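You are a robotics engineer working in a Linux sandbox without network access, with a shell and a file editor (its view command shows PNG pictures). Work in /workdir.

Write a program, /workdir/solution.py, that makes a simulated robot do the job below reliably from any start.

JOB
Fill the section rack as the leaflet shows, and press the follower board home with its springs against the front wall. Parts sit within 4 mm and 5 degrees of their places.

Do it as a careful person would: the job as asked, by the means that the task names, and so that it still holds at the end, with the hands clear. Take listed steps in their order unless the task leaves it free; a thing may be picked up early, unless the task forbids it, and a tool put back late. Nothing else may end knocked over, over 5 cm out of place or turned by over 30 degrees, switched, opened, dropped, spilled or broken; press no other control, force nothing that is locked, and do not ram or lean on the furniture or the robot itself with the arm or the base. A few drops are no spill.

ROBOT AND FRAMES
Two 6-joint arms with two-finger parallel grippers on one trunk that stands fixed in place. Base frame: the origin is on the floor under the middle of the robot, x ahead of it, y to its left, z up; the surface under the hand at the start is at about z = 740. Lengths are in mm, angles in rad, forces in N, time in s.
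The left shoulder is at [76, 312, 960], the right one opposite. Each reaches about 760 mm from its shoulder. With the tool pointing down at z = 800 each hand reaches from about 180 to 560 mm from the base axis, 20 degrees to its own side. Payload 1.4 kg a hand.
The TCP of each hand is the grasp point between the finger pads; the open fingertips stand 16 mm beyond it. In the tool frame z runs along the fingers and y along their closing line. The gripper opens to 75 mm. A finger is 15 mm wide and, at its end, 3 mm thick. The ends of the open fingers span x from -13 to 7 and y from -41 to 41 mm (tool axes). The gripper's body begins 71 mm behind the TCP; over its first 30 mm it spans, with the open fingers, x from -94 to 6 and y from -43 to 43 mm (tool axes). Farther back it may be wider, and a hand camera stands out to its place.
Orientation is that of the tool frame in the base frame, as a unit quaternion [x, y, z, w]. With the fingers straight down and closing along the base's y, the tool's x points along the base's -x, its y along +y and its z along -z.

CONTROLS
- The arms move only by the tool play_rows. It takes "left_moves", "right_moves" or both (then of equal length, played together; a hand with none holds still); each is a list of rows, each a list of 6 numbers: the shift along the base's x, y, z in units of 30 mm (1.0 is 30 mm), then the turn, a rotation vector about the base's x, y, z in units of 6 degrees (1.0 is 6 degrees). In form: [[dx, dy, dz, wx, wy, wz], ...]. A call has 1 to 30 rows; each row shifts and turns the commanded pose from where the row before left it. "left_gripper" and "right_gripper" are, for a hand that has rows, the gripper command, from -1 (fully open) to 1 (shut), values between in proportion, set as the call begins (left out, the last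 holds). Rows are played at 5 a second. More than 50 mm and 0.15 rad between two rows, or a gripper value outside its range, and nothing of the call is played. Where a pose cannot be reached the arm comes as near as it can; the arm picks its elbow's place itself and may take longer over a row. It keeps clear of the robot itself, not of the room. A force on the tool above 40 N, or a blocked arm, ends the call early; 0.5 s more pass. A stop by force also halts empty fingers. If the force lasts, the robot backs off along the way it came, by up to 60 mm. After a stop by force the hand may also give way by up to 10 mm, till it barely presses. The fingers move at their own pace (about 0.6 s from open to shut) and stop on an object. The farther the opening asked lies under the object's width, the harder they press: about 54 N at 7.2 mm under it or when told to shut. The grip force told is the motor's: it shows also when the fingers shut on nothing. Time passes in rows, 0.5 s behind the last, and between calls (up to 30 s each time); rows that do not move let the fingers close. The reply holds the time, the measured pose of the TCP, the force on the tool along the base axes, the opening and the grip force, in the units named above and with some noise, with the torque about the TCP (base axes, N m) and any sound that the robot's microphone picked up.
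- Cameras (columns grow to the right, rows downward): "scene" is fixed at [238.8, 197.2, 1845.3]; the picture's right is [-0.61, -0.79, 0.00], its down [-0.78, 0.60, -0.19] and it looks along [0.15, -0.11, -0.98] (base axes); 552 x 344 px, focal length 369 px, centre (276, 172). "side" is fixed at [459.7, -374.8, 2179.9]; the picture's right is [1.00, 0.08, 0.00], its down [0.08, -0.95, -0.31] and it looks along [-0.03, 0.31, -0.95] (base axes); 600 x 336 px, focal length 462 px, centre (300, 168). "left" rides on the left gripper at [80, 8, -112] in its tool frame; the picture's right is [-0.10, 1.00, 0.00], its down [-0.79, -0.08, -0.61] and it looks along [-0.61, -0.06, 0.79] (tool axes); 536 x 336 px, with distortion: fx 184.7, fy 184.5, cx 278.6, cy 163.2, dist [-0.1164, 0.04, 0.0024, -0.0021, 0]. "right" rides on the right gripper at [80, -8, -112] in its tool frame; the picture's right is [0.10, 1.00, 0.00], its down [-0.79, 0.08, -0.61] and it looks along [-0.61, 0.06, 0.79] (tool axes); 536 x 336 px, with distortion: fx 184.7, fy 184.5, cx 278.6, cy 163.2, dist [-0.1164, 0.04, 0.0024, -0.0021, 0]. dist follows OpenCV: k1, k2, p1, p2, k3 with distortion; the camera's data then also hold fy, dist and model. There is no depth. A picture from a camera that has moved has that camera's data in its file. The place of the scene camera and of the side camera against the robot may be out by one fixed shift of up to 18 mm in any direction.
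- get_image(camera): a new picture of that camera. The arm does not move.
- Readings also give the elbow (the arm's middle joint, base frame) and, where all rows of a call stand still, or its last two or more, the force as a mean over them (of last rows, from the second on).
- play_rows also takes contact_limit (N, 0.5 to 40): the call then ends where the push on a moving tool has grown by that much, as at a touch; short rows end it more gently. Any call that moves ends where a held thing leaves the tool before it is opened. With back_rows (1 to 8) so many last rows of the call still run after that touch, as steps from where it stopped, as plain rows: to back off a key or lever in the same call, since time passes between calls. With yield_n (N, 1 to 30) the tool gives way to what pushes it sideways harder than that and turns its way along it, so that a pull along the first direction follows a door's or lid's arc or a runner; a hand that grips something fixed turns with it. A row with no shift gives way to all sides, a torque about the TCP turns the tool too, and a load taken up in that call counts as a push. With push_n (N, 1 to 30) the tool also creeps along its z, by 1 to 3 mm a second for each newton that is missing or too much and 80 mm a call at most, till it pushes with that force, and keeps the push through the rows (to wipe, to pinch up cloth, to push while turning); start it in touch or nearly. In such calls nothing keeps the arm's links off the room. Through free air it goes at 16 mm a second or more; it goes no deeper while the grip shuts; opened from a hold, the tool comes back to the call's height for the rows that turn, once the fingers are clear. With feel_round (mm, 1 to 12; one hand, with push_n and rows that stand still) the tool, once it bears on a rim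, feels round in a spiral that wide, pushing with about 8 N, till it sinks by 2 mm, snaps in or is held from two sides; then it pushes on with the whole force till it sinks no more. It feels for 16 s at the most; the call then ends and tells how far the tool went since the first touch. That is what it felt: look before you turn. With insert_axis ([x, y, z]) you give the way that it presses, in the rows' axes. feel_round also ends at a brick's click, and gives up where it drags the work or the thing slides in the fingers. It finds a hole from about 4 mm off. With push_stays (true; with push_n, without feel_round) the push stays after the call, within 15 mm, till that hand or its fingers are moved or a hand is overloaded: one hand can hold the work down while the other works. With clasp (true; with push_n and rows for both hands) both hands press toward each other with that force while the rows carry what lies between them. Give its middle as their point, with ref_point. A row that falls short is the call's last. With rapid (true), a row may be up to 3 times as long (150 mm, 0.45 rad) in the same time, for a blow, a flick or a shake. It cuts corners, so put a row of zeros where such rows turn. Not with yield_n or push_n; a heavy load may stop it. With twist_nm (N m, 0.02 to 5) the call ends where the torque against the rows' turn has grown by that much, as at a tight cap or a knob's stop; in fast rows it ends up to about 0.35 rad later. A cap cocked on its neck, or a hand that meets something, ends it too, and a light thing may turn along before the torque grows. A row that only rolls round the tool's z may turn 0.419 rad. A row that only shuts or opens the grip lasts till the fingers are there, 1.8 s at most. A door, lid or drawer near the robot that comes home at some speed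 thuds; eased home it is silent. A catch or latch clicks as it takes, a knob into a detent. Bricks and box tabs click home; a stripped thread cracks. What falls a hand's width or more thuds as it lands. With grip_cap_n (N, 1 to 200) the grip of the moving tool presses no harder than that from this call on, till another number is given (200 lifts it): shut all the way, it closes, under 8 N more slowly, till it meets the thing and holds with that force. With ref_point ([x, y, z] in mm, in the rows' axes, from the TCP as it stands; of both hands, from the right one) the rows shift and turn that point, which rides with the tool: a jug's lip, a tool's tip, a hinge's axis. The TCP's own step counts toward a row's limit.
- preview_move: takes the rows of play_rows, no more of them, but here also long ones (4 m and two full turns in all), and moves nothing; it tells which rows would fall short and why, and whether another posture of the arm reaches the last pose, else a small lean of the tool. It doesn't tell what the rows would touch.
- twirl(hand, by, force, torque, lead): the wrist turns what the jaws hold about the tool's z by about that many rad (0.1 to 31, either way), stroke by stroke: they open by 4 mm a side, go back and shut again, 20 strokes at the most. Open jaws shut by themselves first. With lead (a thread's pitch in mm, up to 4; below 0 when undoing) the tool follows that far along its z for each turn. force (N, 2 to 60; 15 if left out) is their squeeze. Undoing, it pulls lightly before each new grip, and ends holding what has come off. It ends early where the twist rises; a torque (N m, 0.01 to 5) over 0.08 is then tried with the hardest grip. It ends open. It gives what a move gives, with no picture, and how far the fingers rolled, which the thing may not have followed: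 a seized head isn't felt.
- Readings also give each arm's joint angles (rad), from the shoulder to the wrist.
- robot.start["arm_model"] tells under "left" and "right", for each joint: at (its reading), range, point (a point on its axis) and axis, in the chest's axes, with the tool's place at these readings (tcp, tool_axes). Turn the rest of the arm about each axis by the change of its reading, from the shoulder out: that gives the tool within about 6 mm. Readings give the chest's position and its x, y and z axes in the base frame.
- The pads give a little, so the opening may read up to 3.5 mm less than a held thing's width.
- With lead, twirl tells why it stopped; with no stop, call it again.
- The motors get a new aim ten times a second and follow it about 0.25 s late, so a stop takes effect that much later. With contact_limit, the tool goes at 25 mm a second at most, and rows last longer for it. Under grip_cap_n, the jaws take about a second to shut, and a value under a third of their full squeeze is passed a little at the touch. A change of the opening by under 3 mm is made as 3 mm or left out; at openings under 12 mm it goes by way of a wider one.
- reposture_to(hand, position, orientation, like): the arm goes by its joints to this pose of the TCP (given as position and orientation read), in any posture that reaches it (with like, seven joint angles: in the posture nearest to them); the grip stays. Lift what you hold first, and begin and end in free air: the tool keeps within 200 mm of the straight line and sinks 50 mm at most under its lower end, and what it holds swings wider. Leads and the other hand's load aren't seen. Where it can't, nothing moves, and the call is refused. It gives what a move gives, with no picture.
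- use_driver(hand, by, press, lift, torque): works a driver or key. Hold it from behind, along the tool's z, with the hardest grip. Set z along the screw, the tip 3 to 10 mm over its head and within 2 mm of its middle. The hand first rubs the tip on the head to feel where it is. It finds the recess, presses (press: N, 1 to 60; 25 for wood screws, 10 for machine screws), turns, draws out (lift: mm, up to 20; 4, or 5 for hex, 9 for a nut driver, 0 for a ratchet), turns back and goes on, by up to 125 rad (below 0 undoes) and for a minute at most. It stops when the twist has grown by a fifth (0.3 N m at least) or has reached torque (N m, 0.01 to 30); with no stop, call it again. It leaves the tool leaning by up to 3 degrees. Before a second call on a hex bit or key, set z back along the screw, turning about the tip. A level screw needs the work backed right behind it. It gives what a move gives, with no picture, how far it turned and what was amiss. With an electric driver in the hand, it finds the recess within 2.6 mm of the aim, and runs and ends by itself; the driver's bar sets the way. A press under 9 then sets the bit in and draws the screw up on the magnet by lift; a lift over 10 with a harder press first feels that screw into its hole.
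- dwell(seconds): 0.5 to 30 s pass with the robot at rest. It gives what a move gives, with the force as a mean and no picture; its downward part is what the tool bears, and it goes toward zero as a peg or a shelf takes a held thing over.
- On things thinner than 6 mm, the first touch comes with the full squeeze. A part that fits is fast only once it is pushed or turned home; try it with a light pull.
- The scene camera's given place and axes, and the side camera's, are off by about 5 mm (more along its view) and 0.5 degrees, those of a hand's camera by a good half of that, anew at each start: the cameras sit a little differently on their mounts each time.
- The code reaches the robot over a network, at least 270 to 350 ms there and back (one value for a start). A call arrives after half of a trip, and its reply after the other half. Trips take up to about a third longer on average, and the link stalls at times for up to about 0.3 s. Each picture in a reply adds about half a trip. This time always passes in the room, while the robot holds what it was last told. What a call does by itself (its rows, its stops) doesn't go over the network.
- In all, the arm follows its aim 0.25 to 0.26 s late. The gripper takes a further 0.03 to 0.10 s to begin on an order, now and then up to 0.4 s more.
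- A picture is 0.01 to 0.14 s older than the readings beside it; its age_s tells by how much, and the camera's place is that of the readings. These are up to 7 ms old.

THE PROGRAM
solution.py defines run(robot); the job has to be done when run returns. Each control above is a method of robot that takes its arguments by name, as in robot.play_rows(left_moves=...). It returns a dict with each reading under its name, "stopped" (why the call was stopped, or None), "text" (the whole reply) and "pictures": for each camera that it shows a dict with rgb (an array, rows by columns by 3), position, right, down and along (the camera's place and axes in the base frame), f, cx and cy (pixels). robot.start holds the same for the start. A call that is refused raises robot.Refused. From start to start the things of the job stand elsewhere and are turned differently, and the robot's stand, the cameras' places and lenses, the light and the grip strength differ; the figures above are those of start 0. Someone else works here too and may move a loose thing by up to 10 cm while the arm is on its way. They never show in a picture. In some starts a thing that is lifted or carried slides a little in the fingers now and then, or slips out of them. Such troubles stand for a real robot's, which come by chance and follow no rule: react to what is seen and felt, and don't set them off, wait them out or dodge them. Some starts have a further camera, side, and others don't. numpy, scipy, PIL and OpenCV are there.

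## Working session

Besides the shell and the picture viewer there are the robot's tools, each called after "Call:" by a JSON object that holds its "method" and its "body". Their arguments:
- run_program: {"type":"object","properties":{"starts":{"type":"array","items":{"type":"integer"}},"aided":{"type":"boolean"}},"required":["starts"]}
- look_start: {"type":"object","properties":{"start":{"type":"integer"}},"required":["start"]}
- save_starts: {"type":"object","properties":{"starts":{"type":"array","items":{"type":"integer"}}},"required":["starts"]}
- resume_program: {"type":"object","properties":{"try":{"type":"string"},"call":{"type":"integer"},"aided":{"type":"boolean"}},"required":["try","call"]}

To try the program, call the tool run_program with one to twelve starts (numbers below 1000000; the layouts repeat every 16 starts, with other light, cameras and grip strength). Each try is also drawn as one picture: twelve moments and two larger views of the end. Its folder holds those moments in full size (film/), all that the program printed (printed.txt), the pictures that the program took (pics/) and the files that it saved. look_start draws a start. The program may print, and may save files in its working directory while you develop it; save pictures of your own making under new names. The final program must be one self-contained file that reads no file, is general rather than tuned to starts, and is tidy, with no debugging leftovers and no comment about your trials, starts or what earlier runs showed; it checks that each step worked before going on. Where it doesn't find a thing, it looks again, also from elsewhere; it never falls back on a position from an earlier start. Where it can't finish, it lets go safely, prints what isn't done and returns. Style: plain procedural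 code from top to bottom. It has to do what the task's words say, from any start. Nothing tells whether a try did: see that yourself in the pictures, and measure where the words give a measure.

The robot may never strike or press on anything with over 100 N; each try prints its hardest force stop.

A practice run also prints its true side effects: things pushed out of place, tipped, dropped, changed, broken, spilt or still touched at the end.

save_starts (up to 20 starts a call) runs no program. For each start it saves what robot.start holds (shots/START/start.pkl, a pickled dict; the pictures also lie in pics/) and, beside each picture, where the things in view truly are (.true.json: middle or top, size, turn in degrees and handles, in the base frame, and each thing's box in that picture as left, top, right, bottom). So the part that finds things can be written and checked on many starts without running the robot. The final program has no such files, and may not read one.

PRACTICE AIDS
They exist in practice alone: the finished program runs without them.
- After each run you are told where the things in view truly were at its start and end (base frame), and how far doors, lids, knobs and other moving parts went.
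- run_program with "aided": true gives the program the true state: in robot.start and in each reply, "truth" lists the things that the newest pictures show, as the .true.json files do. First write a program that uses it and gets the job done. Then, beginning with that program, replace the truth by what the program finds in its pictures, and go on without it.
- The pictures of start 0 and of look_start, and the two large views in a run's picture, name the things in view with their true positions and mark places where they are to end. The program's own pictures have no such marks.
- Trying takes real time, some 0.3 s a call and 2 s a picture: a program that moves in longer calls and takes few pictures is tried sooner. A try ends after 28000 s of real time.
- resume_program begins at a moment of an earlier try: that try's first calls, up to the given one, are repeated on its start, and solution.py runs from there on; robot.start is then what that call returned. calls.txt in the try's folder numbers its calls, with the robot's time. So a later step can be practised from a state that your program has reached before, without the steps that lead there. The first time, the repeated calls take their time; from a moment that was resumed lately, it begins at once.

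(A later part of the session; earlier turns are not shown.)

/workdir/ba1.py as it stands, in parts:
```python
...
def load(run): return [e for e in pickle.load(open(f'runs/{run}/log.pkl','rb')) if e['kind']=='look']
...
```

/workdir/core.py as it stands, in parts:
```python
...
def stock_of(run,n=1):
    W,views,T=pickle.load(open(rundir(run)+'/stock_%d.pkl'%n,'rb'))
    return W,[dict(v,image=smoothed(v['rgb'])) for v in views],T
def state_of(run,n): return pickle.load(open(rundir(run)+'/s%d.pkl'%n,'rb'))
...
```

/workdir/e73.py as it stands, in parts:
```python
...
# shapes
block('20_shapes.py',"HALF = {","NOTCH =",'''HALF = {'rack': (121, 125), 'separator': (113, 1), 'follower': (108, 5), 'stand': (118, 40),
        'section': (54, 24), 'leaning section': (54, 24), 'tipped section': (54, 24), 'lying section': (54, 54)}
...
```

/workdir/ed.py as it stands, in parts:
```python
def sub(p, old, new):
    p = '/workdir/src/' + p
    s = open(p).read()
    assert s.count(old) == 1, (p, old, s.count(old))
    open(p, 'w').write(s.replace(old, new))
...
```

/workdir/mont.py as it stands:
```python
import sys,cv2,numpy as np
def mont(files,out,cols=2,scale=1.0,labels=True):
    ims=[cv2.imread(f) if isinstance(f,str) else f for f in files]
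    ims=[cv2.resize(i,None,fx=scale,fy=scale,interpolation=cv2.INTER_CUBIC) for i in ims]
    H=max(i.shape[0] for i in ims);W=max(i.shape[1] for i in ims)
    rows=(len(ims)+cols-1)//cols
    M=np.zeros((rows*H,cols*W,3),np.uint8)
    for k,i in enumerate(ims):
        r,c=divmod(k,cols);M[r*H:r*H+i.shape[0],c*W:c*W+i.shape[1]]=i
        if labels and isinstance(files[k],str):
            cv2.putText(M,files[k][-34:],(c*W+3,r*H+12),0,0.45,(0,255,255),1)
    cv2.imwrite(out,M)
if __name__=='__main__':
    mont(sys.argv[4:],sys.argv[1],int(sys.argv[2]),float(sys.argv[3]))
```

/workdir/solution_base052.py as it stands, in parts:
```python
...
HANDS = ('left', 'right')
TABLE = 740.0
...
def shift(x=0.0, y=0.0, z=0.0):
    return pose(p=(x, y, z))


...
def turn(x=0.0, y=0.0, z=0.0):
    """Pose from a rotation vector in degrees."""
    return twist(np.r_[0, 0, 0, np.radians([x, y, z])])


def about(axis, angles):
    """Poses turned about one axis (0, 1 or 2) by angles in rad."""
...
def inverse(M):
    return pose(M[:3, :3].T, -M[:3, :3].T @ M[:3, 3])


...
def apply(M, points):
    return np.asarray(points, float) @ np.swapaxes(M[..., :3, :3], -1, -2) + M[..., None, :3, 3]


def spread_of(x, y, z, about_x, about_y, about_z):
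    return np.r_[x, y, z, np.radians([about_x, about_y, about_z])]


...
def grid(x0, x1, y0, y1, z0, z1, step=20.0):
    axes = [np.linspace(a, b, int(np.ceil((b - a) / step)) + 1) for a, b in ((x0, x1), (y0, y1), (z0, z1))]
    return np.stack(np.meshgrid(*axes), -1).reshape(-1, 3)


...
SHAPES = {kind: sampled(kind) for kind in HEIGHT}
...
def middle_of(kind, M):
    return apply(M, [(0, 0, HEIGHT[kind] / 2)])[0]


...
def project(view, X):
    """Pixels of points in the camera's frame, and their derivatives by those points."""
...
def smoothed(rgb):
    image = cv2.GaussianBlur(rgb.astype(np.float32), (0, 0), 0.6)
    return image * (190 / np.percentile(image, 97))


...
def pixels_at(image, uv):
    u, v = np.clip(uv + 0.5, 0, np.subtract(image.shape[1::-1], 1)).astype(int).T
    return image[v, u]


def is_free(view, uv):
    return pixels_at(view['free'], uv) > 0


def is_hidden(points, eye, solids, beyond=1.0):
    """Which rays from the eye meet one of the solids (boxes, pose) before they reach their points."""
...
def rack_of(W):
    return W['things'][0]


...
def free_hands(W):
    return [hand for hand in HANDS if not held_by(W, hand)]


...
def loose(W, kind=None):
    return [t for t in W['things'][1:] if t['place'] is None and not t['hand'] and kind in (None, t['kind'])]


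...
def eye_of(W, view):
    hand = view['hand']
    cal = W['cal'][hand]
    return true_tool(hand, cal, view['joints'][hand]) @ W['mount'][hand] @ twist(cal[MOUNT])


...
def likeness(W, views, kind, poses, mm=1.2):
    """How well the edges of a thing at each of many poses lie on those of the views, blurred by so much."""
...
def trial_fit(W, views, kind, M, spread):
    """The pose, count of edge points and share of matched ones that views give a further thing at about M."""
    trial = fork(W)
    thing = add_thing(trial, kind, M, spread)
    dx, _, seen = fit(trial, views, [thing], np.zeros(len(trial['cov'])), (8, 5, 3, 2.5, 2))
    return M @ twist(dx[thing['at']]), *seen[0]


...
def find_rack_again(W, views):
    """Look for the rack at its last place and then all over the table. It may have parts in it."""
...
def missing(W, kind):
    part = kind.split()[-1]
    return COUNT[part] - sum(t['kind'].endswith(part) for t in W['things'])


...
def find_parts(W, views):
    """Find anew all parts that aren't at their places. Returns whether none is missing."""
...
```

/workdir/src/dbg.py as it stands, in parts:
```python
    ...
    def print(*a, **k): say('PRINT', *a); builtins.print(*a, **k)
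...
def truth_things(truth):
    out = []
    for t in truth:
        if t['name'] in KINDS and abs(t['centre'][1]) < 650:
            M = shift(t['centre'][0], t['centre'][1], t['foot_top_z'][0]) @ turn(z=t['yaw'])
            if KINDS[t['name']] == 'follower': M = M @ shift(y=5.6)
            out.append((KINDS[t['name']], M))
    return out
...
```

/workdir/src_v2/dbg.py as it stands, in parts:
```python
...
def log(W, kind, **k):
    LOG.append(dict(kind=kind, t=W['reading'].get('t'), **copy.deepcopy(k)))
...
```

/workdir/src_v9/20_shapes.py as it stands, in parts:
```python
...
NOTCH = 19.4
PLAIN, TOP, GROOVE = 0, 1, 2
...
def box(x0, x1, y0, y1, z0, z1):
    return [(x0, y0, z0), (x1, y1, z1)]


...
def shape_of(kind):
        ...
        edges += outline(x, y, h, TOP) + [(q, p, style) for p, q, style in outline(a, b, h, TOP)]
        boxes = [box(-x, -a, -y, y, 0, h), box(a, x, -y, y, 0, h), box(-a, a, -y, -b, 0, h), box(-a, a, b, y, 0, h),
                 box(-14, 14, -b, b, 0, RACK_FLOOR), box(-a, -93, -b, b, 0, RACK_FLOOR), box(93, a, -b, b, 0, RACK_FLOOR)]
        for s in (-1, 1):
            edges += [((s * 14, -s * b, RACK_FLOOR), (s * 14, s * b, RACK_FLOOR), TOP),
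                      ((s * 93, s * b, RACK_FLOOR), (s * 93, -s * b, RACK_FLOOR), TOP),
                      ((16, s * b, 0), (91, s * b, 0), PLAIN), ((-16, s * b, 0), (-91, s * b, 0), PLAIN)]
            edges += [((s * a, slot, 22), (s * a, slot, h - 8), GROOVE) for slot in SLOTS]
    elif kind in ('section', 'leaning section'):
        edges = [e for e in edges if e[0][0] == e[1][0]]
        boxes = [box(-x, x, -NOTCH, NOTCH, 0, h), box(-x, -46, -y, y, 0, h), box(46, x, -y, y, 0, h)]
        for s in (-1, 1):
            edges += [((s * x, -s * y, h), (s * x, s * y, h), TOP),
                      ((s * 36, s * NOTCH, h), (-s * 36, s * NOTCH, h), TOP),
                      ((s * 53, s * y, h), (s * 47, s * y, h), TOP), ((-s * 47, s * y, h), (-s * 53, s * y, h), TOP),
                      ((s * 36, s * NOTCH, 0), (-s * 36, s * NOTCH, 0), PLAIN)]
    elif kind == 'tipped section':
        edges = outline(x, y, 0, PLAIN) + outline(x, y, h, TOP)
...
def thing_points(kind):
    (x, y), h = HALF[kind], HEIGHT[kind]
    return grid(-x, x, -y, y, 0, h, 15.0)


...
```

```bash
cd /workdir; export OMP_NUM_THREADS=1 OPENBLAS_NUM_THREADS=1; cat > t76.py <<'E'
from core import *
run,n,p=sys.argv[1],int(sys.argv[2]),np.array(sys.argv[3:6],float)
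W,views,T=stock_of(run,n)
out=[]
for k,v in enumerate(views):
    X=apply(inverse(eye_of(W,v)),[p]); uv=project(v,X)[0]
    if X[0,2]>20 and is_free(v,uv)[0]:
        u,w=uv[0].astype(int); im=np.pad(v['rgb'][...,::-1],((60,60),(60,60),(0,0)))[w:w+120,u:u+120]
        im=np.clip(im*(220/np.percentile(v['rgb'],97)),0,255).astype(np.uint8)
        im=cv2.resize(im,None,fx=2,fy=2,interpolation=cv2.INTER_CUBIC); cv2.putText(im,'%d %s %.0f'%(k,v['hand'][0],np.linalg.norm(X)),(3,12),0,.45,(0,255,255),1)
        out.append((np.linalg.norm(X),im))
out.sort(key=lambda o:o[0]); mont([o[1] for o in out[:10]],sys.argv[6],5)
E
ls runs/051_start157/stock* runs/051_start165/stock* runs/051_start160/stock* runs/051_start161/stock* | tr '\n' ' '
python3 t76.py 051_start157 $(ls runs/051_start157/stock* | sed 's/.*stock_//; s/.pkl//' | sort -n | tail -1) 567 30 764 v/a.png
python3 t76.py 051_start165 $(ls runs/051_start165/stock* | sed 's/.*stock_//; s/.pkl//' | sort -n | tail -1) 537 74 801 v/b.png
python3 t76.py 051_start160 $(ls runs/051_start160/stock* | sed 's/.*stock_//; s/.pkl//' | sort -n | tail -1) 354 82 876 v/c.png
python3 mont.py v/d.png 1 1 v/a.png v/b.png v/c.png
```

```text
runs/051_start157/stock_12.pkl runs/051_start157/stock_15.pkl runs/051_start157/stock_18.pkl runs/051_start157/stock_2.pkl runs/051_start157/stock_21.pkl runs/051_start157/stock_30.pkl runs/051_start157/stock_33.pkl runs/051_start157/stock_35.pkl runs/051_start157/stock_38.pkl runs/051_start157/stock_8.pkl runs/051_start160/stock_13.pkl runs/051_start160/stock_15.pkl runs/051_start160/stock_17.pkl runs/051_start160/stock_19.pkl runs/051_start160/stock_2.pkl runs/051_start160/stock_8.pkl runs/051_start161/stock_13.pkl runs/051_start161/stock_16.pkl runs/051_start161/stock_19.pkl runs/051_start161/stock_2.pkl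 runs/051_start161/stock_22.pkl runs/051_start161/stock_9.pkl runs/051_start165/stock_12.pkl runs/051_start165/stock_2.pkl runs/051_start165/stock_21.pkl runs/051_start165/stock_24.pkl runs/051_start165/stock_27.pkl runs/051_start165/stock_30.pkl runs/051_start165/stock_8.pkl 
```

View /workdir/v/d.png

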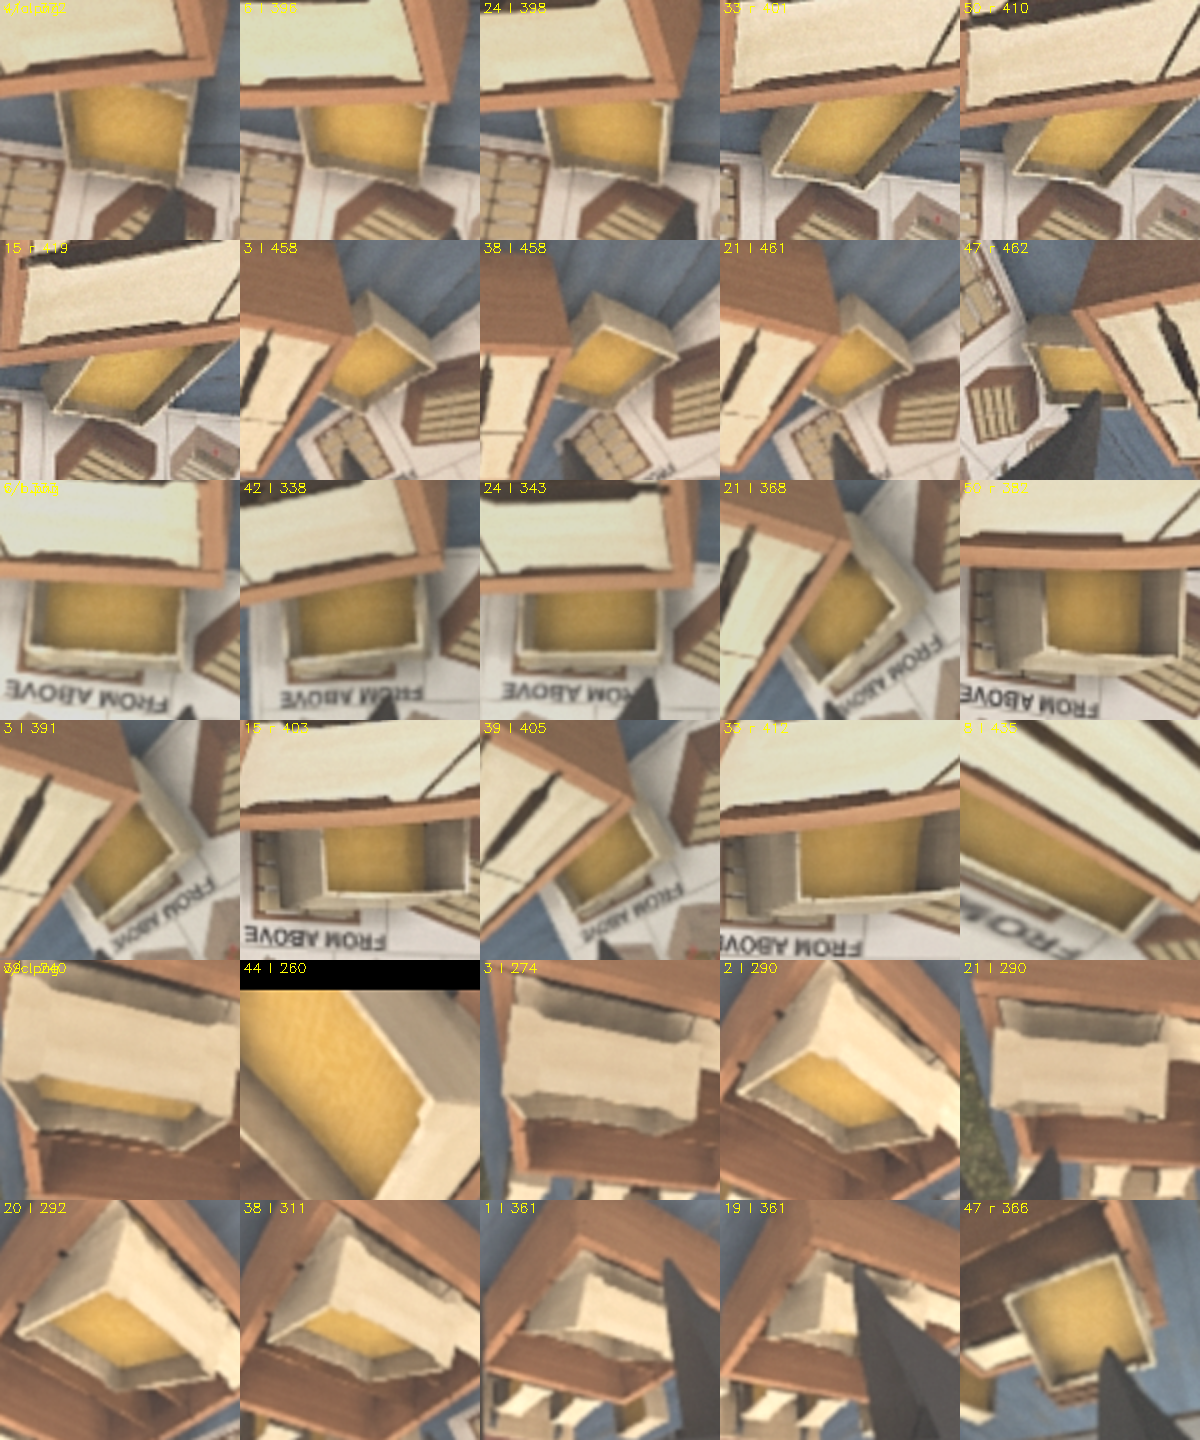

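```bash
cd /workdir; export OMP_NUM_THREADS=1 OPENBLAS_NUM_THREADS=1; cat t68.py | head -30; cat t72.py; cat > t77.py <<'E'
from core import *
ims=[]
for d in sorted(glob.glob('runs/050_start*')+glob.glob('runs/051_start*')):
    run=d[5:]; _,views,T=stock_of(run,2); W=state_of(run,2); out=[]
    solids=[(SHAPES[t['kind']]['boxes'],t['pose']) for t in W['things']]
    for hand in HANDS:
        C=[];R=[];S=[]
        for v in views:
            if v['hand']!=hand: continue
            eye=eye_of(W,v)
            def cols(P,sol):
                X=apply(inverse(eye),P); uv=project(v,X)[0]; ok=(X[:,2]>20)&is_free(v,uv)&~is_hidden(P,eye[:3,3],sol)
                return list(pixels_at(v['image'],uv)[ok])
            for t in loose(W,'section'):
                y=apply(inverse(t['pose']),[eye[:3,3]])[0]
                if abs(y[1])>0.7*np.hypot(y[0],y[2]-54): C+=cols(apply(t['pose'],[(0,0,40)]),[s for s in solids if s[1] is not t['pose']])
                S+=cols(apply(t['pose'],[(0,0,109)]),solids)
            R+=cols(apply(rack_of(W)['pose'],[(x,y,117) for x in(-115,115) for y in (-60,60)]),solids)
        f=lambda A:'%.2f %.2f'%tuple(np.median([np.array(A)[:,1]/np.array(A)[:,2],np.array(A)[:,0]/np.array(A)[:,1]],1))
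        out.append('comb %s rack %s wood %s'%(f(C),f(R),f(S)))
    print(run,' | '.join(out))
    v=views[1]; im=v['image']; m=(im[...,1]>1.75*im[...,2])&(im[...,0]>1.05*im[...,1])&(im[...,1]>40)
    b=np.clip(im[...,::-1],0,255).astype(np.uint8).copy(); b[m]=(255,0,255); ims.append(b)
mont(ims[:20],'v/a.png',4,0.6)
E
python3 t77.py
```

```text
import core
from core import *
from multiprocessing import Pool
CASES=[('041_start120',16),('043_start131',11),('044_start136',8),('044_start136',20),('044_start137',12),('044_start137',18),('044_start137',27),('044_start138',9),('044_start138',15),('044_start138',32),('044_start139',10),('044_start140',16),('044_start140',28),('044_start143',39)]
def prep(c):
    W,views,T=stock_of(*c); views=views[-18:]
    ok=find_rack_again(W,views); find_parts(W,views)
    for v in views: v.pop('slopes',None)
    pickle.dump((W,views,T[-60:]),open('v/odd_%s_%d.pkl'%c,'wb'))
    return c,ok,missing(W,'section'),[t['kind'][:3] for t in loose(W)]
if __name__=='__main__':
  with Pool(2) as p:
    for r in p.imap(prep,CASES): print(r)
import core
from core import *
from t68 import CASES
from multiprocessing import Pool
def job(c):
    W,views,T=stock_of(*c); views=views[-18:]; t0=time.process_time()
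    ok=find_rack_again(W,views); ok=find_parts(W,views)
    for v in views: v.pop('slopes',None)
    pickle.dump((W,views,T[-60:]),open('v/odd_%s_%d.pkl'%c,'wb'))
    TT={(tuple(t['centre']),t['tilt']) for t in T[-60:] if t['name']=='comb section'}
    return '%s %s %s %.0fs'%(c,ok,[(t['kind'][:3],round(min(np.linalg.norm(centre_of(W,t)-x[0]) for x in TT)),round(t['pose'][2,3]),round(np.degrees(np.arccos(t['pose'][2,2])))) for t in loose(W) if ' ' in t['kind']],time.process_time()-t0)
if __name__=='__main__':
  with Pool(2) as p:
    for r in p.imap(job,CASES+[('050_start146',14),('050_start146',18),('044_start141',12)]): print(r)
050_start144 comb 1.53 1.21 rack 1.23 1.29 wood 1.10 1.06 | comb 1.49 1.19 rack 1.18 1.25 wood 1.08 1.05
050_start145 comb 1.36 1.06 rack 1.19 1.13 wood 1.07 0.91 | comb 1.59 1.28 rack 1.30 1.34 wood 1.21 1.11
050_start146 comb 1.52 1.23 rack 1.26 1.25 wood 1.00 1.00 | comb 1.46 1.15 rack 1.21 1.23 wood 1.10 1.02
050_start147 comb 1.70 1.27 rack 1.36 1.32 wood 1.10 1.02 | comb 1.64 1.17 rack 1.32 1.22 wood 1.06 0.94
050_start148 comb 1.43 1.23 rack 1.28 1.32 wood 1.14 1.06 | comb 1.60 1.19 rack 1.26 1.28 wood 1.14 1.04
050_start149 comb 1.55 1.26 rack 1.33 1.34 wood 1.19 1.06 | comb 1.56 1.23 rack 1.33 1.32 wood 1.19 1.05
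050_start150 comb 1.71 1.29 rack 1.35 1.37 wood 1.17 1.02 | comb 1.62 1.32 rack 1.38 1.42 wood 1.21 1.04
050_start151 comb 1.51 1.23 rack 1.23 1.33 wood 1.11 1.08 | comb 1.50 1.17 rack 1.20 1.24 wood 1.08 1.03
050_start152 comb 1.54 1.26 rack 1.27 1.31 wood 1.14 1.00 | comb 1.62 1.29 rack 1.33 1.36 wood 1.17 1.01
050_start153 comb 1.25 1.08 rack 1.27 1.27 wood 1.04 1.00 | comb 1.53 1.25 rack 1.26 1.27 wood 1.14 1.02
050_start154 comb 1.61 1.24 rack 1.36 1.32 wood 1.22 1.07 | comb 1.60 1.25 rack 1.34 1.33 wood 1.20 1.07
050_start155 comb 1.68 1.27 rack 1.33 1.34 wood 1.17 1.03 | comb 1.49 1.22 rack 1.30 1.29 wood 1.09 1.00
051_start156 comb 1.53 1.16 rack 1.21 1.23 wood 1.13 1.03 | comb 1.50 1.19 rack 1.25 1.29 wood 1.13 1.05
051_start157 comb 1.56 1.27 rack 1.31 1.38 wood 1.20 1.11 | comb 1.52 1.25 rack 1.27 1.33 wood 1.16 1.07
051_start158 comb 1.48 1.24 rack 1.29 1.35 wood 1.19 1.09 | comb 1.59 1.26 rack 1.33 1.34 wood 1.21 1.03
051_start159 comb 1.70 1.29 rack 1.36 1.36 wood 1.16 1.01 | comb 1.68 1.29 rack 1.33 1.32 wood 1.18 1.02
051_start160 comb 1.53 1.27 rack 1.30 1.34 wood 1.19 1.11 | comb 1.52 1.23 rack 1.26 1.29 wood 1.19 1.08
051_start161 comb 1.54 1.26 rack 1.29 1.34 wood 1.13 1.00 | comb 1.62 1.24 rack 1.27 1.32 wood 1.14 1.05
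051_start162 comb 1.47 1.15 rack 1.24 1.23 wood 1.14 1.02 | comb 1.48 1.18 rack 1.25 1.27 wood 1.15 1.06
051_start163 comb 1.64 1.22 rack 1.30 1.29 wood 1.13 0.99 | comb 1.67 1.24 rack 1.35 1.33 wood 1.15 1.00
051_start164 comb 1.56 1.23 rack 1.31 1.32 wood 1.17 1.04 | comb 1.61 1.23 rack 1.29 1.32 wood 1.15 1.05
051_start165 comb 1.46 1.22 rack 1.31 1.30 wood 1.16 1.05 | comb 1.60 1.24 rack 1.29 1.31 wood 1.14 1.06
```

View /workdir/v/a.png

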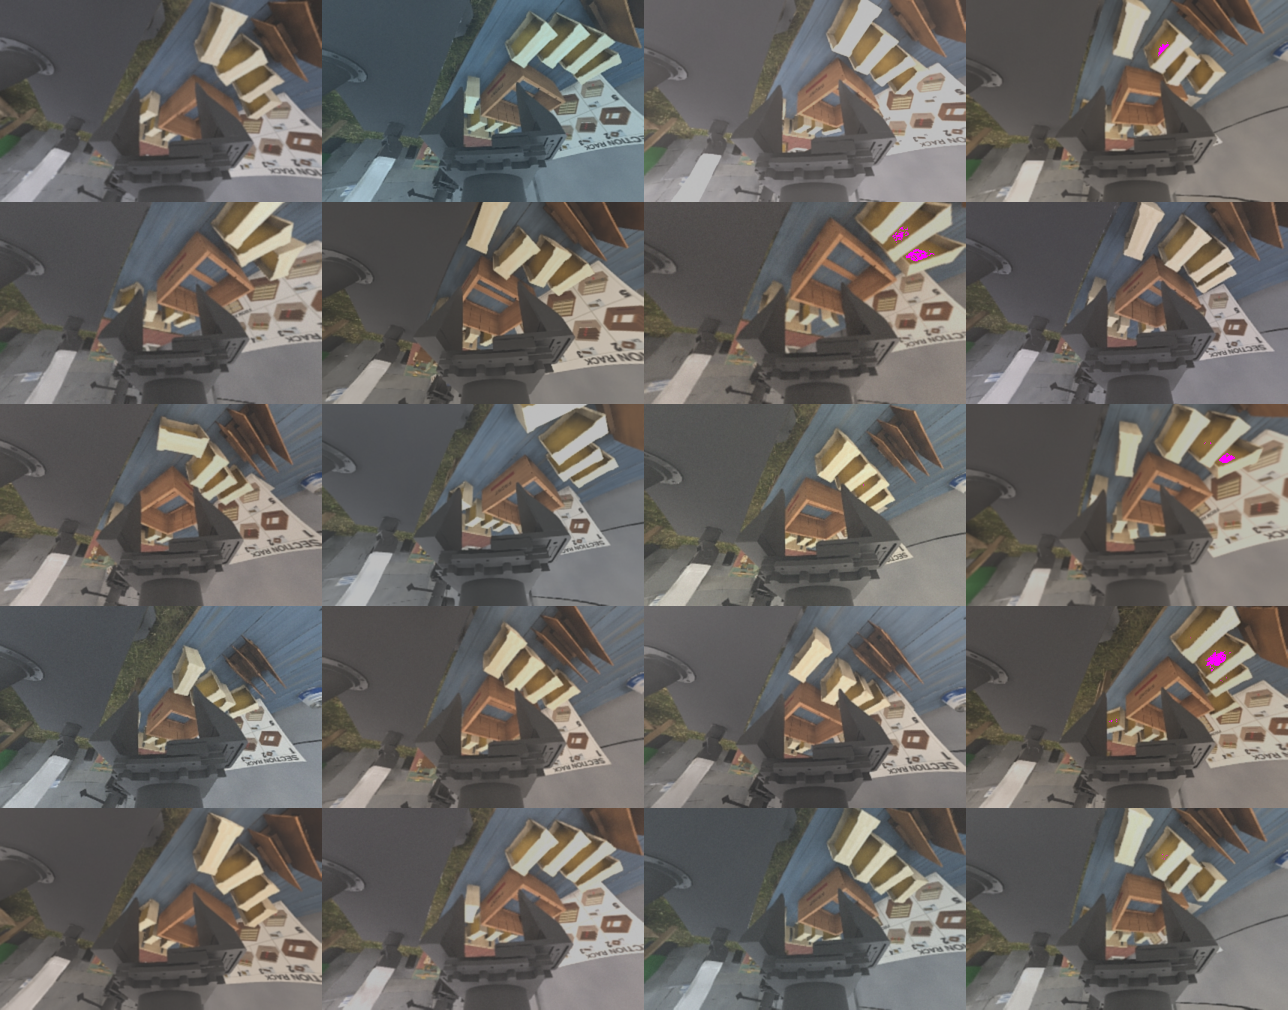

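```bash
cd /workdir; export OMP_NUM_THREADS=1 OPENBLAS_NUM_THREADS=1; mkdir -p odd; cat > t78.py <<'E'
import core
from core import *
from multiprocessing import Pool
def odd_of(T):
    S={(tuple(t['centre']),t['tilt'],t['foot_top_z'][0]) for t in T[-200:] if t['name']=='comb section' and abs(t['centre'][1])<700 and 745<t['centre'][2]<930}
    out=[]
    for s in sorted(S):
        if (4<s[1]<176 or s[2]>752) and not any(np.linalg.norm(np.subtract(s[0],o[0]))<10 for o in out): out.append(s)
    return out
def prep(c):
    W,views,T=stock_of(*c); views=views[:18]
    if not find_rack_again(W,views): return c,'no rack'
    core.find_fallen=lambda W,views:False
    find_parts(W,views)
    for v in views: v.pop('slopes',None); v.pop('image')
    if missing(W,'section'): pickle.dump((W,views,odd_of(T)),open('odd/%s_%d.pkl'%c,'wb'))
    return c,missing(W,'section'),[t['kind'][:3] for t in loose(W) if ' ' in t['kind']],odd_of(T)
if __name__=='__main__':
    cases=[];seen=[]
    for f in sorted(glob.glob('runs/04[1-9]*/stock_*.pkl')+glob.glob('runs/05*/stock_*.pkl'),key=lambda f:(f.split('/')[1],int(f.split('_')[-1][:-4]))):
        W,views,T=pickle.load(open(f,'rb'))
        if not W['things'] or len(free_hands(W))<2 or not T: continue
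        O=odd_of(T); run=f.split('/')[1]
        if any(not any(r==run[4:] and np.linalg.norm(np.subtract(o[0],p))<12 for r,p in seen) for o in O):
            cases.append((run,int(f.split('_')[-1][:-4]))); seen+=[(run[4:],o[0]) for o in O]
    print(len(cases),flush=True)
    with Pool(2) as p:
        for r in p.imap(prep,cases): print(r,flush=True)
E
time python3 t78.py 2>&1 | cut -c1-250
```

```text
40
(('041_start112', 12), 1, [], [((543.0, 110.0, 764.0), 90, 740.0)])
(('041_start120', 16), 1, [], [((445.0, 240.0, 766.0), 90, 740.0)])
(('041_start120', 21), 2, [], [((330.0, 225.0, 764.0), 90, 740.0), ((450.0, 210.0, 764.0), 90, 740.0)])
(('043_start118', 13), 0, ['tip'], [((442.0, 302.0, 794.0), 90, 740.0)])
(('043_start131', 11), 1, [], [((394.0, -230.0, 798.0), 31, 739.0)])
(('043_start131', 15), 1, [], [((376.0, -221.0, 764.0), 90, 740.0)])
(('043_start131', 30), 1, [], [((221.0, -256.0, 764.0), 90, 740.0)])
(('043_start132', 15), 0, ['tip'], [((465.0, -52.0, 794.0), 90, 740.0)])
(('044_start136', 8), 1, [], [((344.0, -69.0, 868.0), 90, 844.0)])
(('044_start136', 13), 1, [], [((339.0, -28.0, 869.0), 116, 824.0)])
(('044_start137', 9), 1, [], [((316.0, 305.0, 764.0), 90, 740.0)])
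(('044_start137', 12), 2, [], [((316.0, 305.0, 764.0), 90, 740.0), ((389.0, 64.0, 876.0), 94, 840.0)])
(('044_start137', 18), 3, [], [((316.0, 305.0, 764.0), 90, 740.0), ((382.0, 58.0, 878.0), 98, 837.0), ((468.0, 76.0, 909.0), 3, 854.0)])
(('044_start137', 27), 3, [], [((316.0, 305.0, 764.0), 90, 740.0), ((385.0, 76.0, 868.0), 90, 844.0), ((572.0, 93.0, 764.0), 90, 740.0)])
(('044_start137', 36), 4, [], [((236.0, -152.0, 764.0), 90, 740.0), ((316.0, 305.0, 764.0), 90, 740.0), ((386.0, 77.0, 868.0), 90, 844.0), ((572.0, 93.0, 764.0), 90, 740.0)])
(('044_start138', 9), 1, [], [((501.0, 46.0, 880.0), 76, 843.0)])
(('044_start138', 12), 2, [], [((373.0, 206.0, 766.0), 90, 740.0), ((501.0, 46.0, 880.0), 76, 843.0)])
(('044_start138', 15), 3, [], [((241.0, 195.0, 761.0), 90, 733.0), ((390.0, 215.0, 764.0), 90, 740.0), ((501.0, 46.0, 880.0), 76, 843.0)])
(('044_start138', 32), 3, [], [((241.0, 195.0, 761.0), 90, 733.0), ((390.0, 215.0, 764.0), 90, 740.0), ((455.0, -59.0, 873.0), 69, 828.0)])
(('044_start139', 10), 1, [], [((431.0, 133.0, 864.0), 90, 836.0)])
(('044_start140', 12), 1, [], [((405.0, -268.0, 764.0), 90, 740.0)])
(('044_start140', 16), 2, [], [((405.0, -268.0, 764.0), 90, 740.0), ((468.0, 364.0, 780.0), 92, 740.0)])
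(('044_start140', 28), 4, [], [((405.0, -268.0, 764.0), 90, 740.0), ((447.0, 216.0, 779.0), 89, 740.0), ((468.0, 364.0, 780.0), 92, 740.0)])
(('044_start141', 9), 0, ['tip'], [((485.0, -166.0, 794.0), 90, 740.0)])
(('044_start142', 16), 0, ['tip'], [((220.0, -177.0, 794.0), 90, 740.0)])
(('044_start142', 22), 1, ['tip'], [((220.0, -177.0, 794.0), 90, 740.0), ((411.0, -267.0, 764.0), 90, 740.0)])
(('044_start143', 13), 1, [], [((477.0, 318.0, 764.0), 90, 740.0)])
(('051_start156', 18), 0, ['tip'], [((488.0, 181.0, 794.0), 90, 740.0)])
(('051_start157', 12), 1, [], [((460.0, 58.0, 879.0), 53, 827.0)])
(('051_start157', 30), 1, [], [((567.0, 30.0, 764.0), 90, 740.0)])
(('051_start158', 8), 2, [], [((474.0, -274.0, 785.0), 82, 740.0), ((590.0, -307.0, 764.0), 90, 740.0)])
(('051_start158', 16), 2, ['tip'], [((273.0, 277.0, 794.0), 90, 740.0), ((474.0, -274.0, 785.0), 82, 740.0), ((590.0, -307.0, 764.0), 90, 740.0)])
(('051_start160', 8), 1, [], [((350.0, 131.0, 879.0), 51, 826.0)])
(('051_start160', 13), 1, [], [((354.0, 82.0, 876.0), 61, 829.0)])
(('051_start161', 9), 1, [], [((411.0, 76.0, 800.0), 83, 740.0)])
(('051_start161', 22), 2, [], [((411.0, 79.0, 799.0), 84, 740.0), ((460.0, 295.0, 764.0), 90, 740.0)])
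(('051_start162', 10), 1, [], [((428.0, 293.0, 764.0), 90, 740.0)])
(('051_start164', 8), 0, ['tip'], [((399.0, 364.0, 796.0), 90, 740.0)])
(('051_start165', 8), 1, [], [((542.0, 58.0, 813.0), 148, 746.0)])
(('051_start165', 12), 2, [], [((513.0, 480.0, 764.0), 90, 740.0), ((537.0, 74.0, 801.0), 150, 739.0)])
real	4m15.143s
user	7m49.466s
sys	0m20.485s
```

```bash
cd /workdir; export OMP_NUM_THREADS=1 OPENBLAS_NUM_THREADS=1; python3 - <<'E'
from ed import *
sub('20_shapes.py',"""    elif kind in ('section', 'leaning section'):
""","""    elif kind == 'leaning section':
        edges = [e for e in edges if e[0][0] == e[1][0]] + [((s * x, -y, h), (s * x, y, h), PLAIN) for s in (-1, 1)]
        boxes = [box(-x, x, -0.3, 0.3, 0, h)]
        for s, z in product((-1, 1), (0, h)):
            edges += [((-36, s * NOTCH, z), (36, s * NOTCH, z), PLAIN)]
        for s in (-1, 1):
            edges += [((s * 51, t, 3), (s * 51, t, h - 3), PLAIN) for t in (-0.3, 0.3)]
            edges += [((-51, t, 54 + s * 51), (51, t, 54 + s * 51), PLAIN) for t in (-0.3, 0.3)]
            boxes += [box(s * 52.5 - 1.5, s * 52.5 + 1.5, -y, y, 0, h), box(-x, x, -NOTCH, NOTCH, 52.5 + s * 52.5, 55.5 + s * 52.5)]
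    elif kind == 'section':
""")
E
cat > t79.py <<'E'
import core
from core import *
from multiprocessing import Pool
MIDDLE = shift(z=54)
COMB = grid(-39, 39, 0, 0, 15, 93, 26)
def comb_in(W, view):
    red, green, blue = np.log(view['image'] + 5).transpose(2, 0, 1)
    yellow = np.clip((1.5 * green - blue - 0.5 * red - 0.17) / 0.1, 0, 1) * (red > green) * view['free']
    for thing in loose(W):
        X = apply(inverse(eye_of(W, view)) @ thing['pose'], thing_points(thing['kind']))
        if thing['kind'].endswith('section') and X[:, 2].min() > 20:
            cv2.fillConvexPoly(yellow, cv2.convexHull(project(view, X)[0].astype(np.int32)), 0)
    return yellow
def values_at(W, view, image, points):
    X = apply(inverse(eye_of(W, view)), points.reshape(-1, 3))
    return (pixels_at(image, project(view, X)[0]) * (X[:, 2] > 20)).reshape(points.shape[:-1])
def comb_spots(W, views, combs, count):
    points = grid(150, 750, -640, 640, TABLE + 24, TABLE + 180, 12)
    votes = sum(values_at(W, view, gaussian_filter(comb, 3), points) for view, comb in zip(views, combs))
    spots = []
    for _ in range(count):
        spots.append((votes.max(), points[votes.argmax()]))
        votes[np.linalg.norm(points - spots[-1][1], axis=1) < 75] = 0
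    return spots
def comb_likeness(W, views, combs, poses):
    total = 0
    for view, comb in zip(views, combs):
        ray = ((eye_of(W, view)[:3, 3] - poses[:, :3, 3])[:, None] @ poses[:, :3, :3]) - COMB
        shown = np.abs(COMB - [0, 0, 54] + ray * 24 / np.abs(ray[..., 1:2])).max(-1) < 51
        yellow = values_at(W, view, comb, apply(poses, COMB))
        total = total + np.where(shown, yellow - 0.3, -0.3 * yellow).mean(1)
    return total
def load(f):
    W,views,O=pickle.load(open(f,'rb')); return W,[dict(v,image=smoothed(v['rgb'])) for v in views],O
def job(f):
    W,views,O=load(f); t0=time.process_time(); combs=[comb_in(W,v) for v in views]
    S=comb_spots(W,views,combs,4)
    return f[4:-4],missing(W,'section'),' '.join('%.1f:%d'%(s,min(np.linalg.norm(p-o[0]) for o in O)) for s,p in S),'%.1fs'%(time.process_time()-t0)
if __name__=='__main__':
    with Pool(2) as p:
        for r in p.imap(job,sorted(glob.glob('odd/*.pkl'))): print(*r,flush=True)
E
time python3 t79.py
```

```text
041_start112_12 1 13.6:39 7.9:59 5.7:67 4.0:144 0.3s
041_start120_16 1 9.6:29 3.9:98 3.9:60 2.6:126 0.3s
041_start120_21 2 9.9:21 7.6:73 6.6:28 4.0:87 0.3s
043_start131_11 1 6.6:19 4.2:79 3.1:81 2.7:289 0.3s
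043_start131_15 1 6.2:35 5.6:54 2.8:124 2.8:286 0.3s
043_start131_30 1 5.8:29 3.3:92 3.0:210 2.7:302 0.3s
044_start136_13 1 5.0:41 4.3:37 3.7:118 3.5:200 0.3s
044_start136_8 1 7.1:40 5.4:40 4.8:78 4.0:69 0.3s
044_start137_12 2 6.9:36 6.0:39 5.3:54 4.6:224 0.3s
044_start137_18 3 6.4:45 6.0:46 5.2:18 5.1:43 0.3s
044_start137_27 3 10.8:37 8.5:32 6.0:46 5.7:59 0.3s
044_start137_36 4 10.2:37 8.8:31 6.4:36 6.0:46 0.3s
044_start137_9 1 6.0:44 5.3:52 4.4:338 3.7:49 0.3s
044_start138_12 2 9.9:30 6.5:29 6.0:52 5.7:93 0.3s
044_start138_15 3 10.0:30 7.2:36 6.8:43 6.3:23 0.3s
044_start138_32 3 7.5:26 7.4:40 6.9:43 6.4:40 0.3s
044_start138_9 1 10.1:30 6.1:58 5.7:88 5.5:331 0.3s
044_start139_10 1 7.5:31 6.1:81 5.9:46 5.0:150 0.3s
044_start140_12 1 7.9:50 6.9:49 3.4:308 3.1:246 0.3s
044_start140_16 2 7.8:56 7.0:26 6.9:50 6.5:59 0.3s
044_start140_28 4 11.7:29 8.4:62 7.9:56 7.4:21 0.3s
044_start142_22 1 7.6:28 5.0:83 3.5:53 2.2:128 0.3s
044_start143_13 1 7.3:41 7.0:53 5.7:445 5.0:47 0.3s
051_start157_12 1 9.5:39 8.1:38 6.1:76 6.1:62 0.3s
051_start157_30 1 10.9:19 6.3:75 3.9:83 3.6:402 0.3s
051_start158_16 2 8.5:29 8.1:22 7.4:52 6.4:82 0.3s
051_start158_8 2 2.5:43 2.1:350 1.9:34 1.8:321 0.2s
051_start160_13 1 5.6:50 4.2:209 4.1:25 4.1:164 0.3s
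051_start160_8 1 4.3:31 4.3:240 4.2:166 3.7:296 0.3s
051_start161_22 2 7.9:36 7.0:50 5.1:240 4.3:245 0.3s
051_start161_9 1 5.1:239 4.3:244 4.0:213 4.0:284 0.3s
051_start162_10 1 7.6:27 3.8:105 2.8:66 2.5:133 0.3s
051_start165_12 2 13.3:36 7.4:33 6.7:64 6.1:59 0.3s
051_start165_8 1 13.6:24 6.4:56 6.3:92 5.9:71 0.3s
real	0m7.524s
user	0m10.483s
sys	0m2.971s
```

```bash
cd /workdir; export OMP_NUM_THREADS=1 OPENBLAS_NUM_THREADS=1; cat > t80.py <<'E'
from t79 import *
P=dict(lam=2.0,n0=12000,keep=12,kids=40,nv=10)
for a in sys.argv[1:]:
    if '=' in a: P[a.split('=')[0]]=eval(a.split('=')[1])
def scattered(W, poses, count, mm, degrees):
    moves = W['random'].normal(size=(len(poses) * count, 6)) * spread_of(mm, mm, mm, degrees, degrees, degrees)
    M = about(0, moves[:, 3]) @ about(1, moves[:, 4]) @ about(2, moves[:, 5])
    M[:, :3, 3] = moves[:, :3]
    return np.repeat(poses, count, 0) @ MIDDLE @ M @ inverse(MIDDLE)
def tumbled(W, views, combs, spot):
    near = np.argsort([-values_at(W, v, v['free'], spot[None])[0] / np.linalg.norm(eye_of(W, v)[:3, 3] - spot) for v in views])[:P['nv']]
    views, combs = [views[k] for k in near], [combs[k] for k in near]
    poses = scattered(W, [shift(*spot) @ inverse(MIDDLE)], P['n0'], 25, 180)
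    poses = poses[np.argsort(comb_likeness(W, views, combs, poses))[-40:]]
    for size in (1, 0.8, 0.6, 0.45, 0.3, 0.2):
        poses = np.r_[poses, scattered(W, poses, 500 // len(poses), 8 * size, 12 * size)]
        scores = comb_likeness(W, views, combs, poses) + P['lam'] * likeness(W, views, 'leaning section', poses, 5 * size)
        poses = poses[np.argsort(scores)[-P['keep']:]]
    return poses[-1], scores.max()
def job(f):
    W,views,O=load(f); t0=time.process_time(); out=[]
    combs=[comb_in(W,v) for v in views]
    for s,p in comb_spots(W,views,combs,2):
        M,sc=tumbled(W,views,combs,p); R=[]
        for a in (0,90):
            N,count,share=trial_fit(W,views,'leaning section',M@MIDDLE@turn(y=a)@inverse(MIDDLE),spread_of(3,3,3,3,3,2)); R.append((share,count,N))
        share,count,N=max(R,key=lambda r:r[0]); c=middle_of('section',N); o=min(O,key=lambda o:np.linalg.norm(c-o[0]))
        tilt=np.degrees(np.arccos(abs(N[2,2])))
        out.append('[%.1f d%3d tilt %2d/%2d share %.2f/%.2f n%4d]'%(sc,np.linalg.norm(c-o[0]),tilt,min(o[1],180-o[1]),share,min(r[0] for r in R),count))
    return '%-16s'%f[4:-4],*out,'%.0fs'%(time.process_time()-t0)
if __name__=='__main__':
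    with Pool(2) as p:
        for r in p.imap(job,sorted(glob.glob('odd/*.pkl'))): print(*r,flush=True)
E
time python3 t80.py
```

```text
041_start112_12  [2.8 d  4 tilt 89/90 share 0.69/0.66 n1328] [3.9 d  4 tilt 89/90 share 0.70/0.66 n1327] 5s
041_start120_16  [1.4 d106 tilt 46/90 share 0.40/0.39 n 453] [0.8 d117 tilt 70/90 share 0.23/0.22 n 921] 5s
041_start120_21  [2.3 d103 tilt 86/90 share 0.26/0.25 n1091] [1.5 d 84 tilt 79/90 share 0.26/0.26 n1128] 5s
043_start131_11  [1.2 d 58 tilt 88/31 share 0.31/0.26 n 712] [1.3 d 97 tilt 83/31 share 0.16/0.16 n 485] 5s
043_start131_15  [1.2 d 97 tilt 31/90 share 0.30/0.22 n 698] [0.4 d 88 tilt 73/90 share 0.14/0.13 n 885] 5s
043_start131_30  [0.4 d 75 tilt 15/90 share 0.26/0.25 n 581] [0.4 d 86 tilt 32/90 share 0.22/0.19 n 663] 5s
044_start136_13  [2.0 d149 tilt 45/64 share 0.25/0.25 n1092] [0.6 d 71 tilt 66/64 share 0.18/0.15 n 751] 5s
044_start136_8   [1.6 d115 tilt 86/90 share 0.21/0.20 n1061] [1.1 d108 tilt 86/90 share 0.22/0.20 n 883] 5s
044_start137_12  [1.9 d110 tilt 44/86 share 0.24/0.23 n 904] [0.4 d 40 tilt 20/90 share 0.21/0.20 n 492] 5s
044_start137_18  [1.2 d 80 tilt 77/ 3 share 0.21/0.20 n 999] [0.4 d 48 tilt 77/90 share 0.23/0.21 n 570] 5s
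044_start137_27  [2.4 d 23 tilt 78/90 share 0.46/0.42 n1266] [2.1 d119 tilt 52/90 share 0.24/0.24 n1142] 4s
044_start137_36  [2.3 d 42 tilt 77/90 share 0.35/0.34 n1086] [2.0 d109 tilt 88/90 share 0.29/0.27 n 934] 5s
044_start137_9   [0.4 d 99 tilt 21/90 share 0.33/0.33 n 657] [0.3 d 86 tilt 80/90 share 0.30/0.27 n 466] 4s
044_start138_12  [1.4 d 59 tilt 81/76 share 0.31/0.29 n 974] [1.5 d124 tilt 40/90 share 0.21/0.19 n 779] 5s
044_start138_15  [2.5 d 67 tilt 86/76 share 0.29/0.26 n 820] [1.9 d138 tilt 37/90 share 0.28/0.22 n 643] 4s
044_start138_32  [1.6 d 74 tilt 39/69 share 0.25/0.23 n 914] [0.9 d 92 tilt 40/90 share 0.29/0.28 n 973] 5s
044_start138_9   [1.3 d 55 tilt 87/76 share 0.31/0.30 n1202] [1.7 d 82 tilt 47/76 share 0.30/0.29 n 963] 5s
044_start139_10  [2.1 d107 tilt 89/90 share 0.28/0.25 n1011] [2.5 d 95 tilt 89/90 share 0.27/0.26 n 494] 5s
044_start140_12  [2.1 d166 tilt 89/90 share 0.17/0.17 n 570] [0.7 d 75 tilt 74/90 share 0.21/0.16 n 836] 5s
044_start140_16  [1.5 d123 tilt 88/90 share 0.30/0.29 n 707] [0.4 d 52 tilt 33/88 share 0.27/0.24 n 860] 5s
044_start140_28  [2.4 d133 tilt 87/89 share 0.27/0.25 n 860] [0.9 d 66 tilt 89/89 share 0.22/0.22 n1343] 5s
044_start142_22  [1.4 d 97 tilt 87/90 share 0.23/0.18 n 683] [0.7 d 21 tilt 48/90 share 0.26/0.26 n 908] 5s
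044_start143_13  [2.5 d141 tilt 87/90 share 0.41/0.35 n 518] [0.5 d 67 tilt 34/90 share 0.25/0.19 n 528] 5s
051_start157_12  [2.7 d  3 tilt 51/53 share 0.62/0.47 n1449] [1.7 d 75 tilt 71/53 share 0.25/0.23 n 857] 5s
051_start157_30  [2.2 d 70 tilt 79/90 share 0.33/0.29 n1239] [2.6 d 81 tilt 79/90 share 0.37/0.33 n 999] 5s
051_start158_16  [1.8 d100 tilt 83/82 share 0.25/0.21 n 733] [1.8 d 46 tilt 50/90 share 0.29/0.29 n 836] 5s
051_start158_8   [2.3 d 74 tilt 28/90 share 0.31/0.31 n 511] [0.9 d374 tilt 23/82 share 0.18/0.15 n 458] 4s
051_start160_13  [2.7 d183 tilt 81/61 share 0.23/0.19 n1007] [0.0 d243 tilt 76/61 share 0.28/0.28 n 808] 5s
051_start160_8   [0.9 d 91 tilt 25/51 share 0.18/0.16 n 763] [0.0 d207 tilt 61/51 share 0.19/0.18 n 724] 5s
051_start161_22  [2.4 d123 tilt 41/90 share 0.21/0.17 n 652] [0.7 d 66 tilt 51/90 share 0.21/0.20 n 794] 5s
051_start161_9   [0.0 d245 tilt 89/83 share 0.32/0.29 n 846] [0.2 d214 tilt 87/83 share 0.30/0.28 n 578] 5s
051_start162_10  [1.0 d108 tilt 63/90 share 0.25/0.17 n 667] [0.9 d 38 tilt 72/90 share 0.31/0.29 n1195] 5s
051_start165_12  [2.4 d 67 tilt 84/30 share 0.28/0.24 n1050] [0.7 d116 tilt 80/90 share 0.27/0.26 n 654] 5s
051_start165_8   [1.8 d 35 tilt 48/32 share 0.24/0.24 n1616] [1.8 d 71 tilt 43/32 share 0.32/0.31 n1516] 5s/workdir/t80.py:11: RuntimeWarning: overflow encountered in scalar negative
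  near = np.argsort([-values_at(W, v, v['free'], spot[None])[0] / np.linalg.norm(eye_of(W, v)[:3, 3] - spot) for v in views])[:P['nv']]
/workdir/t80.py:11: RuntimeWarning: overflow encountered in scalar negative
  near = np.argsort([-values_at(W, v, v['free'], spot[None])[0] / np.linalg.norm(eye_of(W, v)[:3, 3] - spot) for v in views])[:P['nv']]

real	1m26.487s
user	2m36.618s
sys	0m8.501s
```

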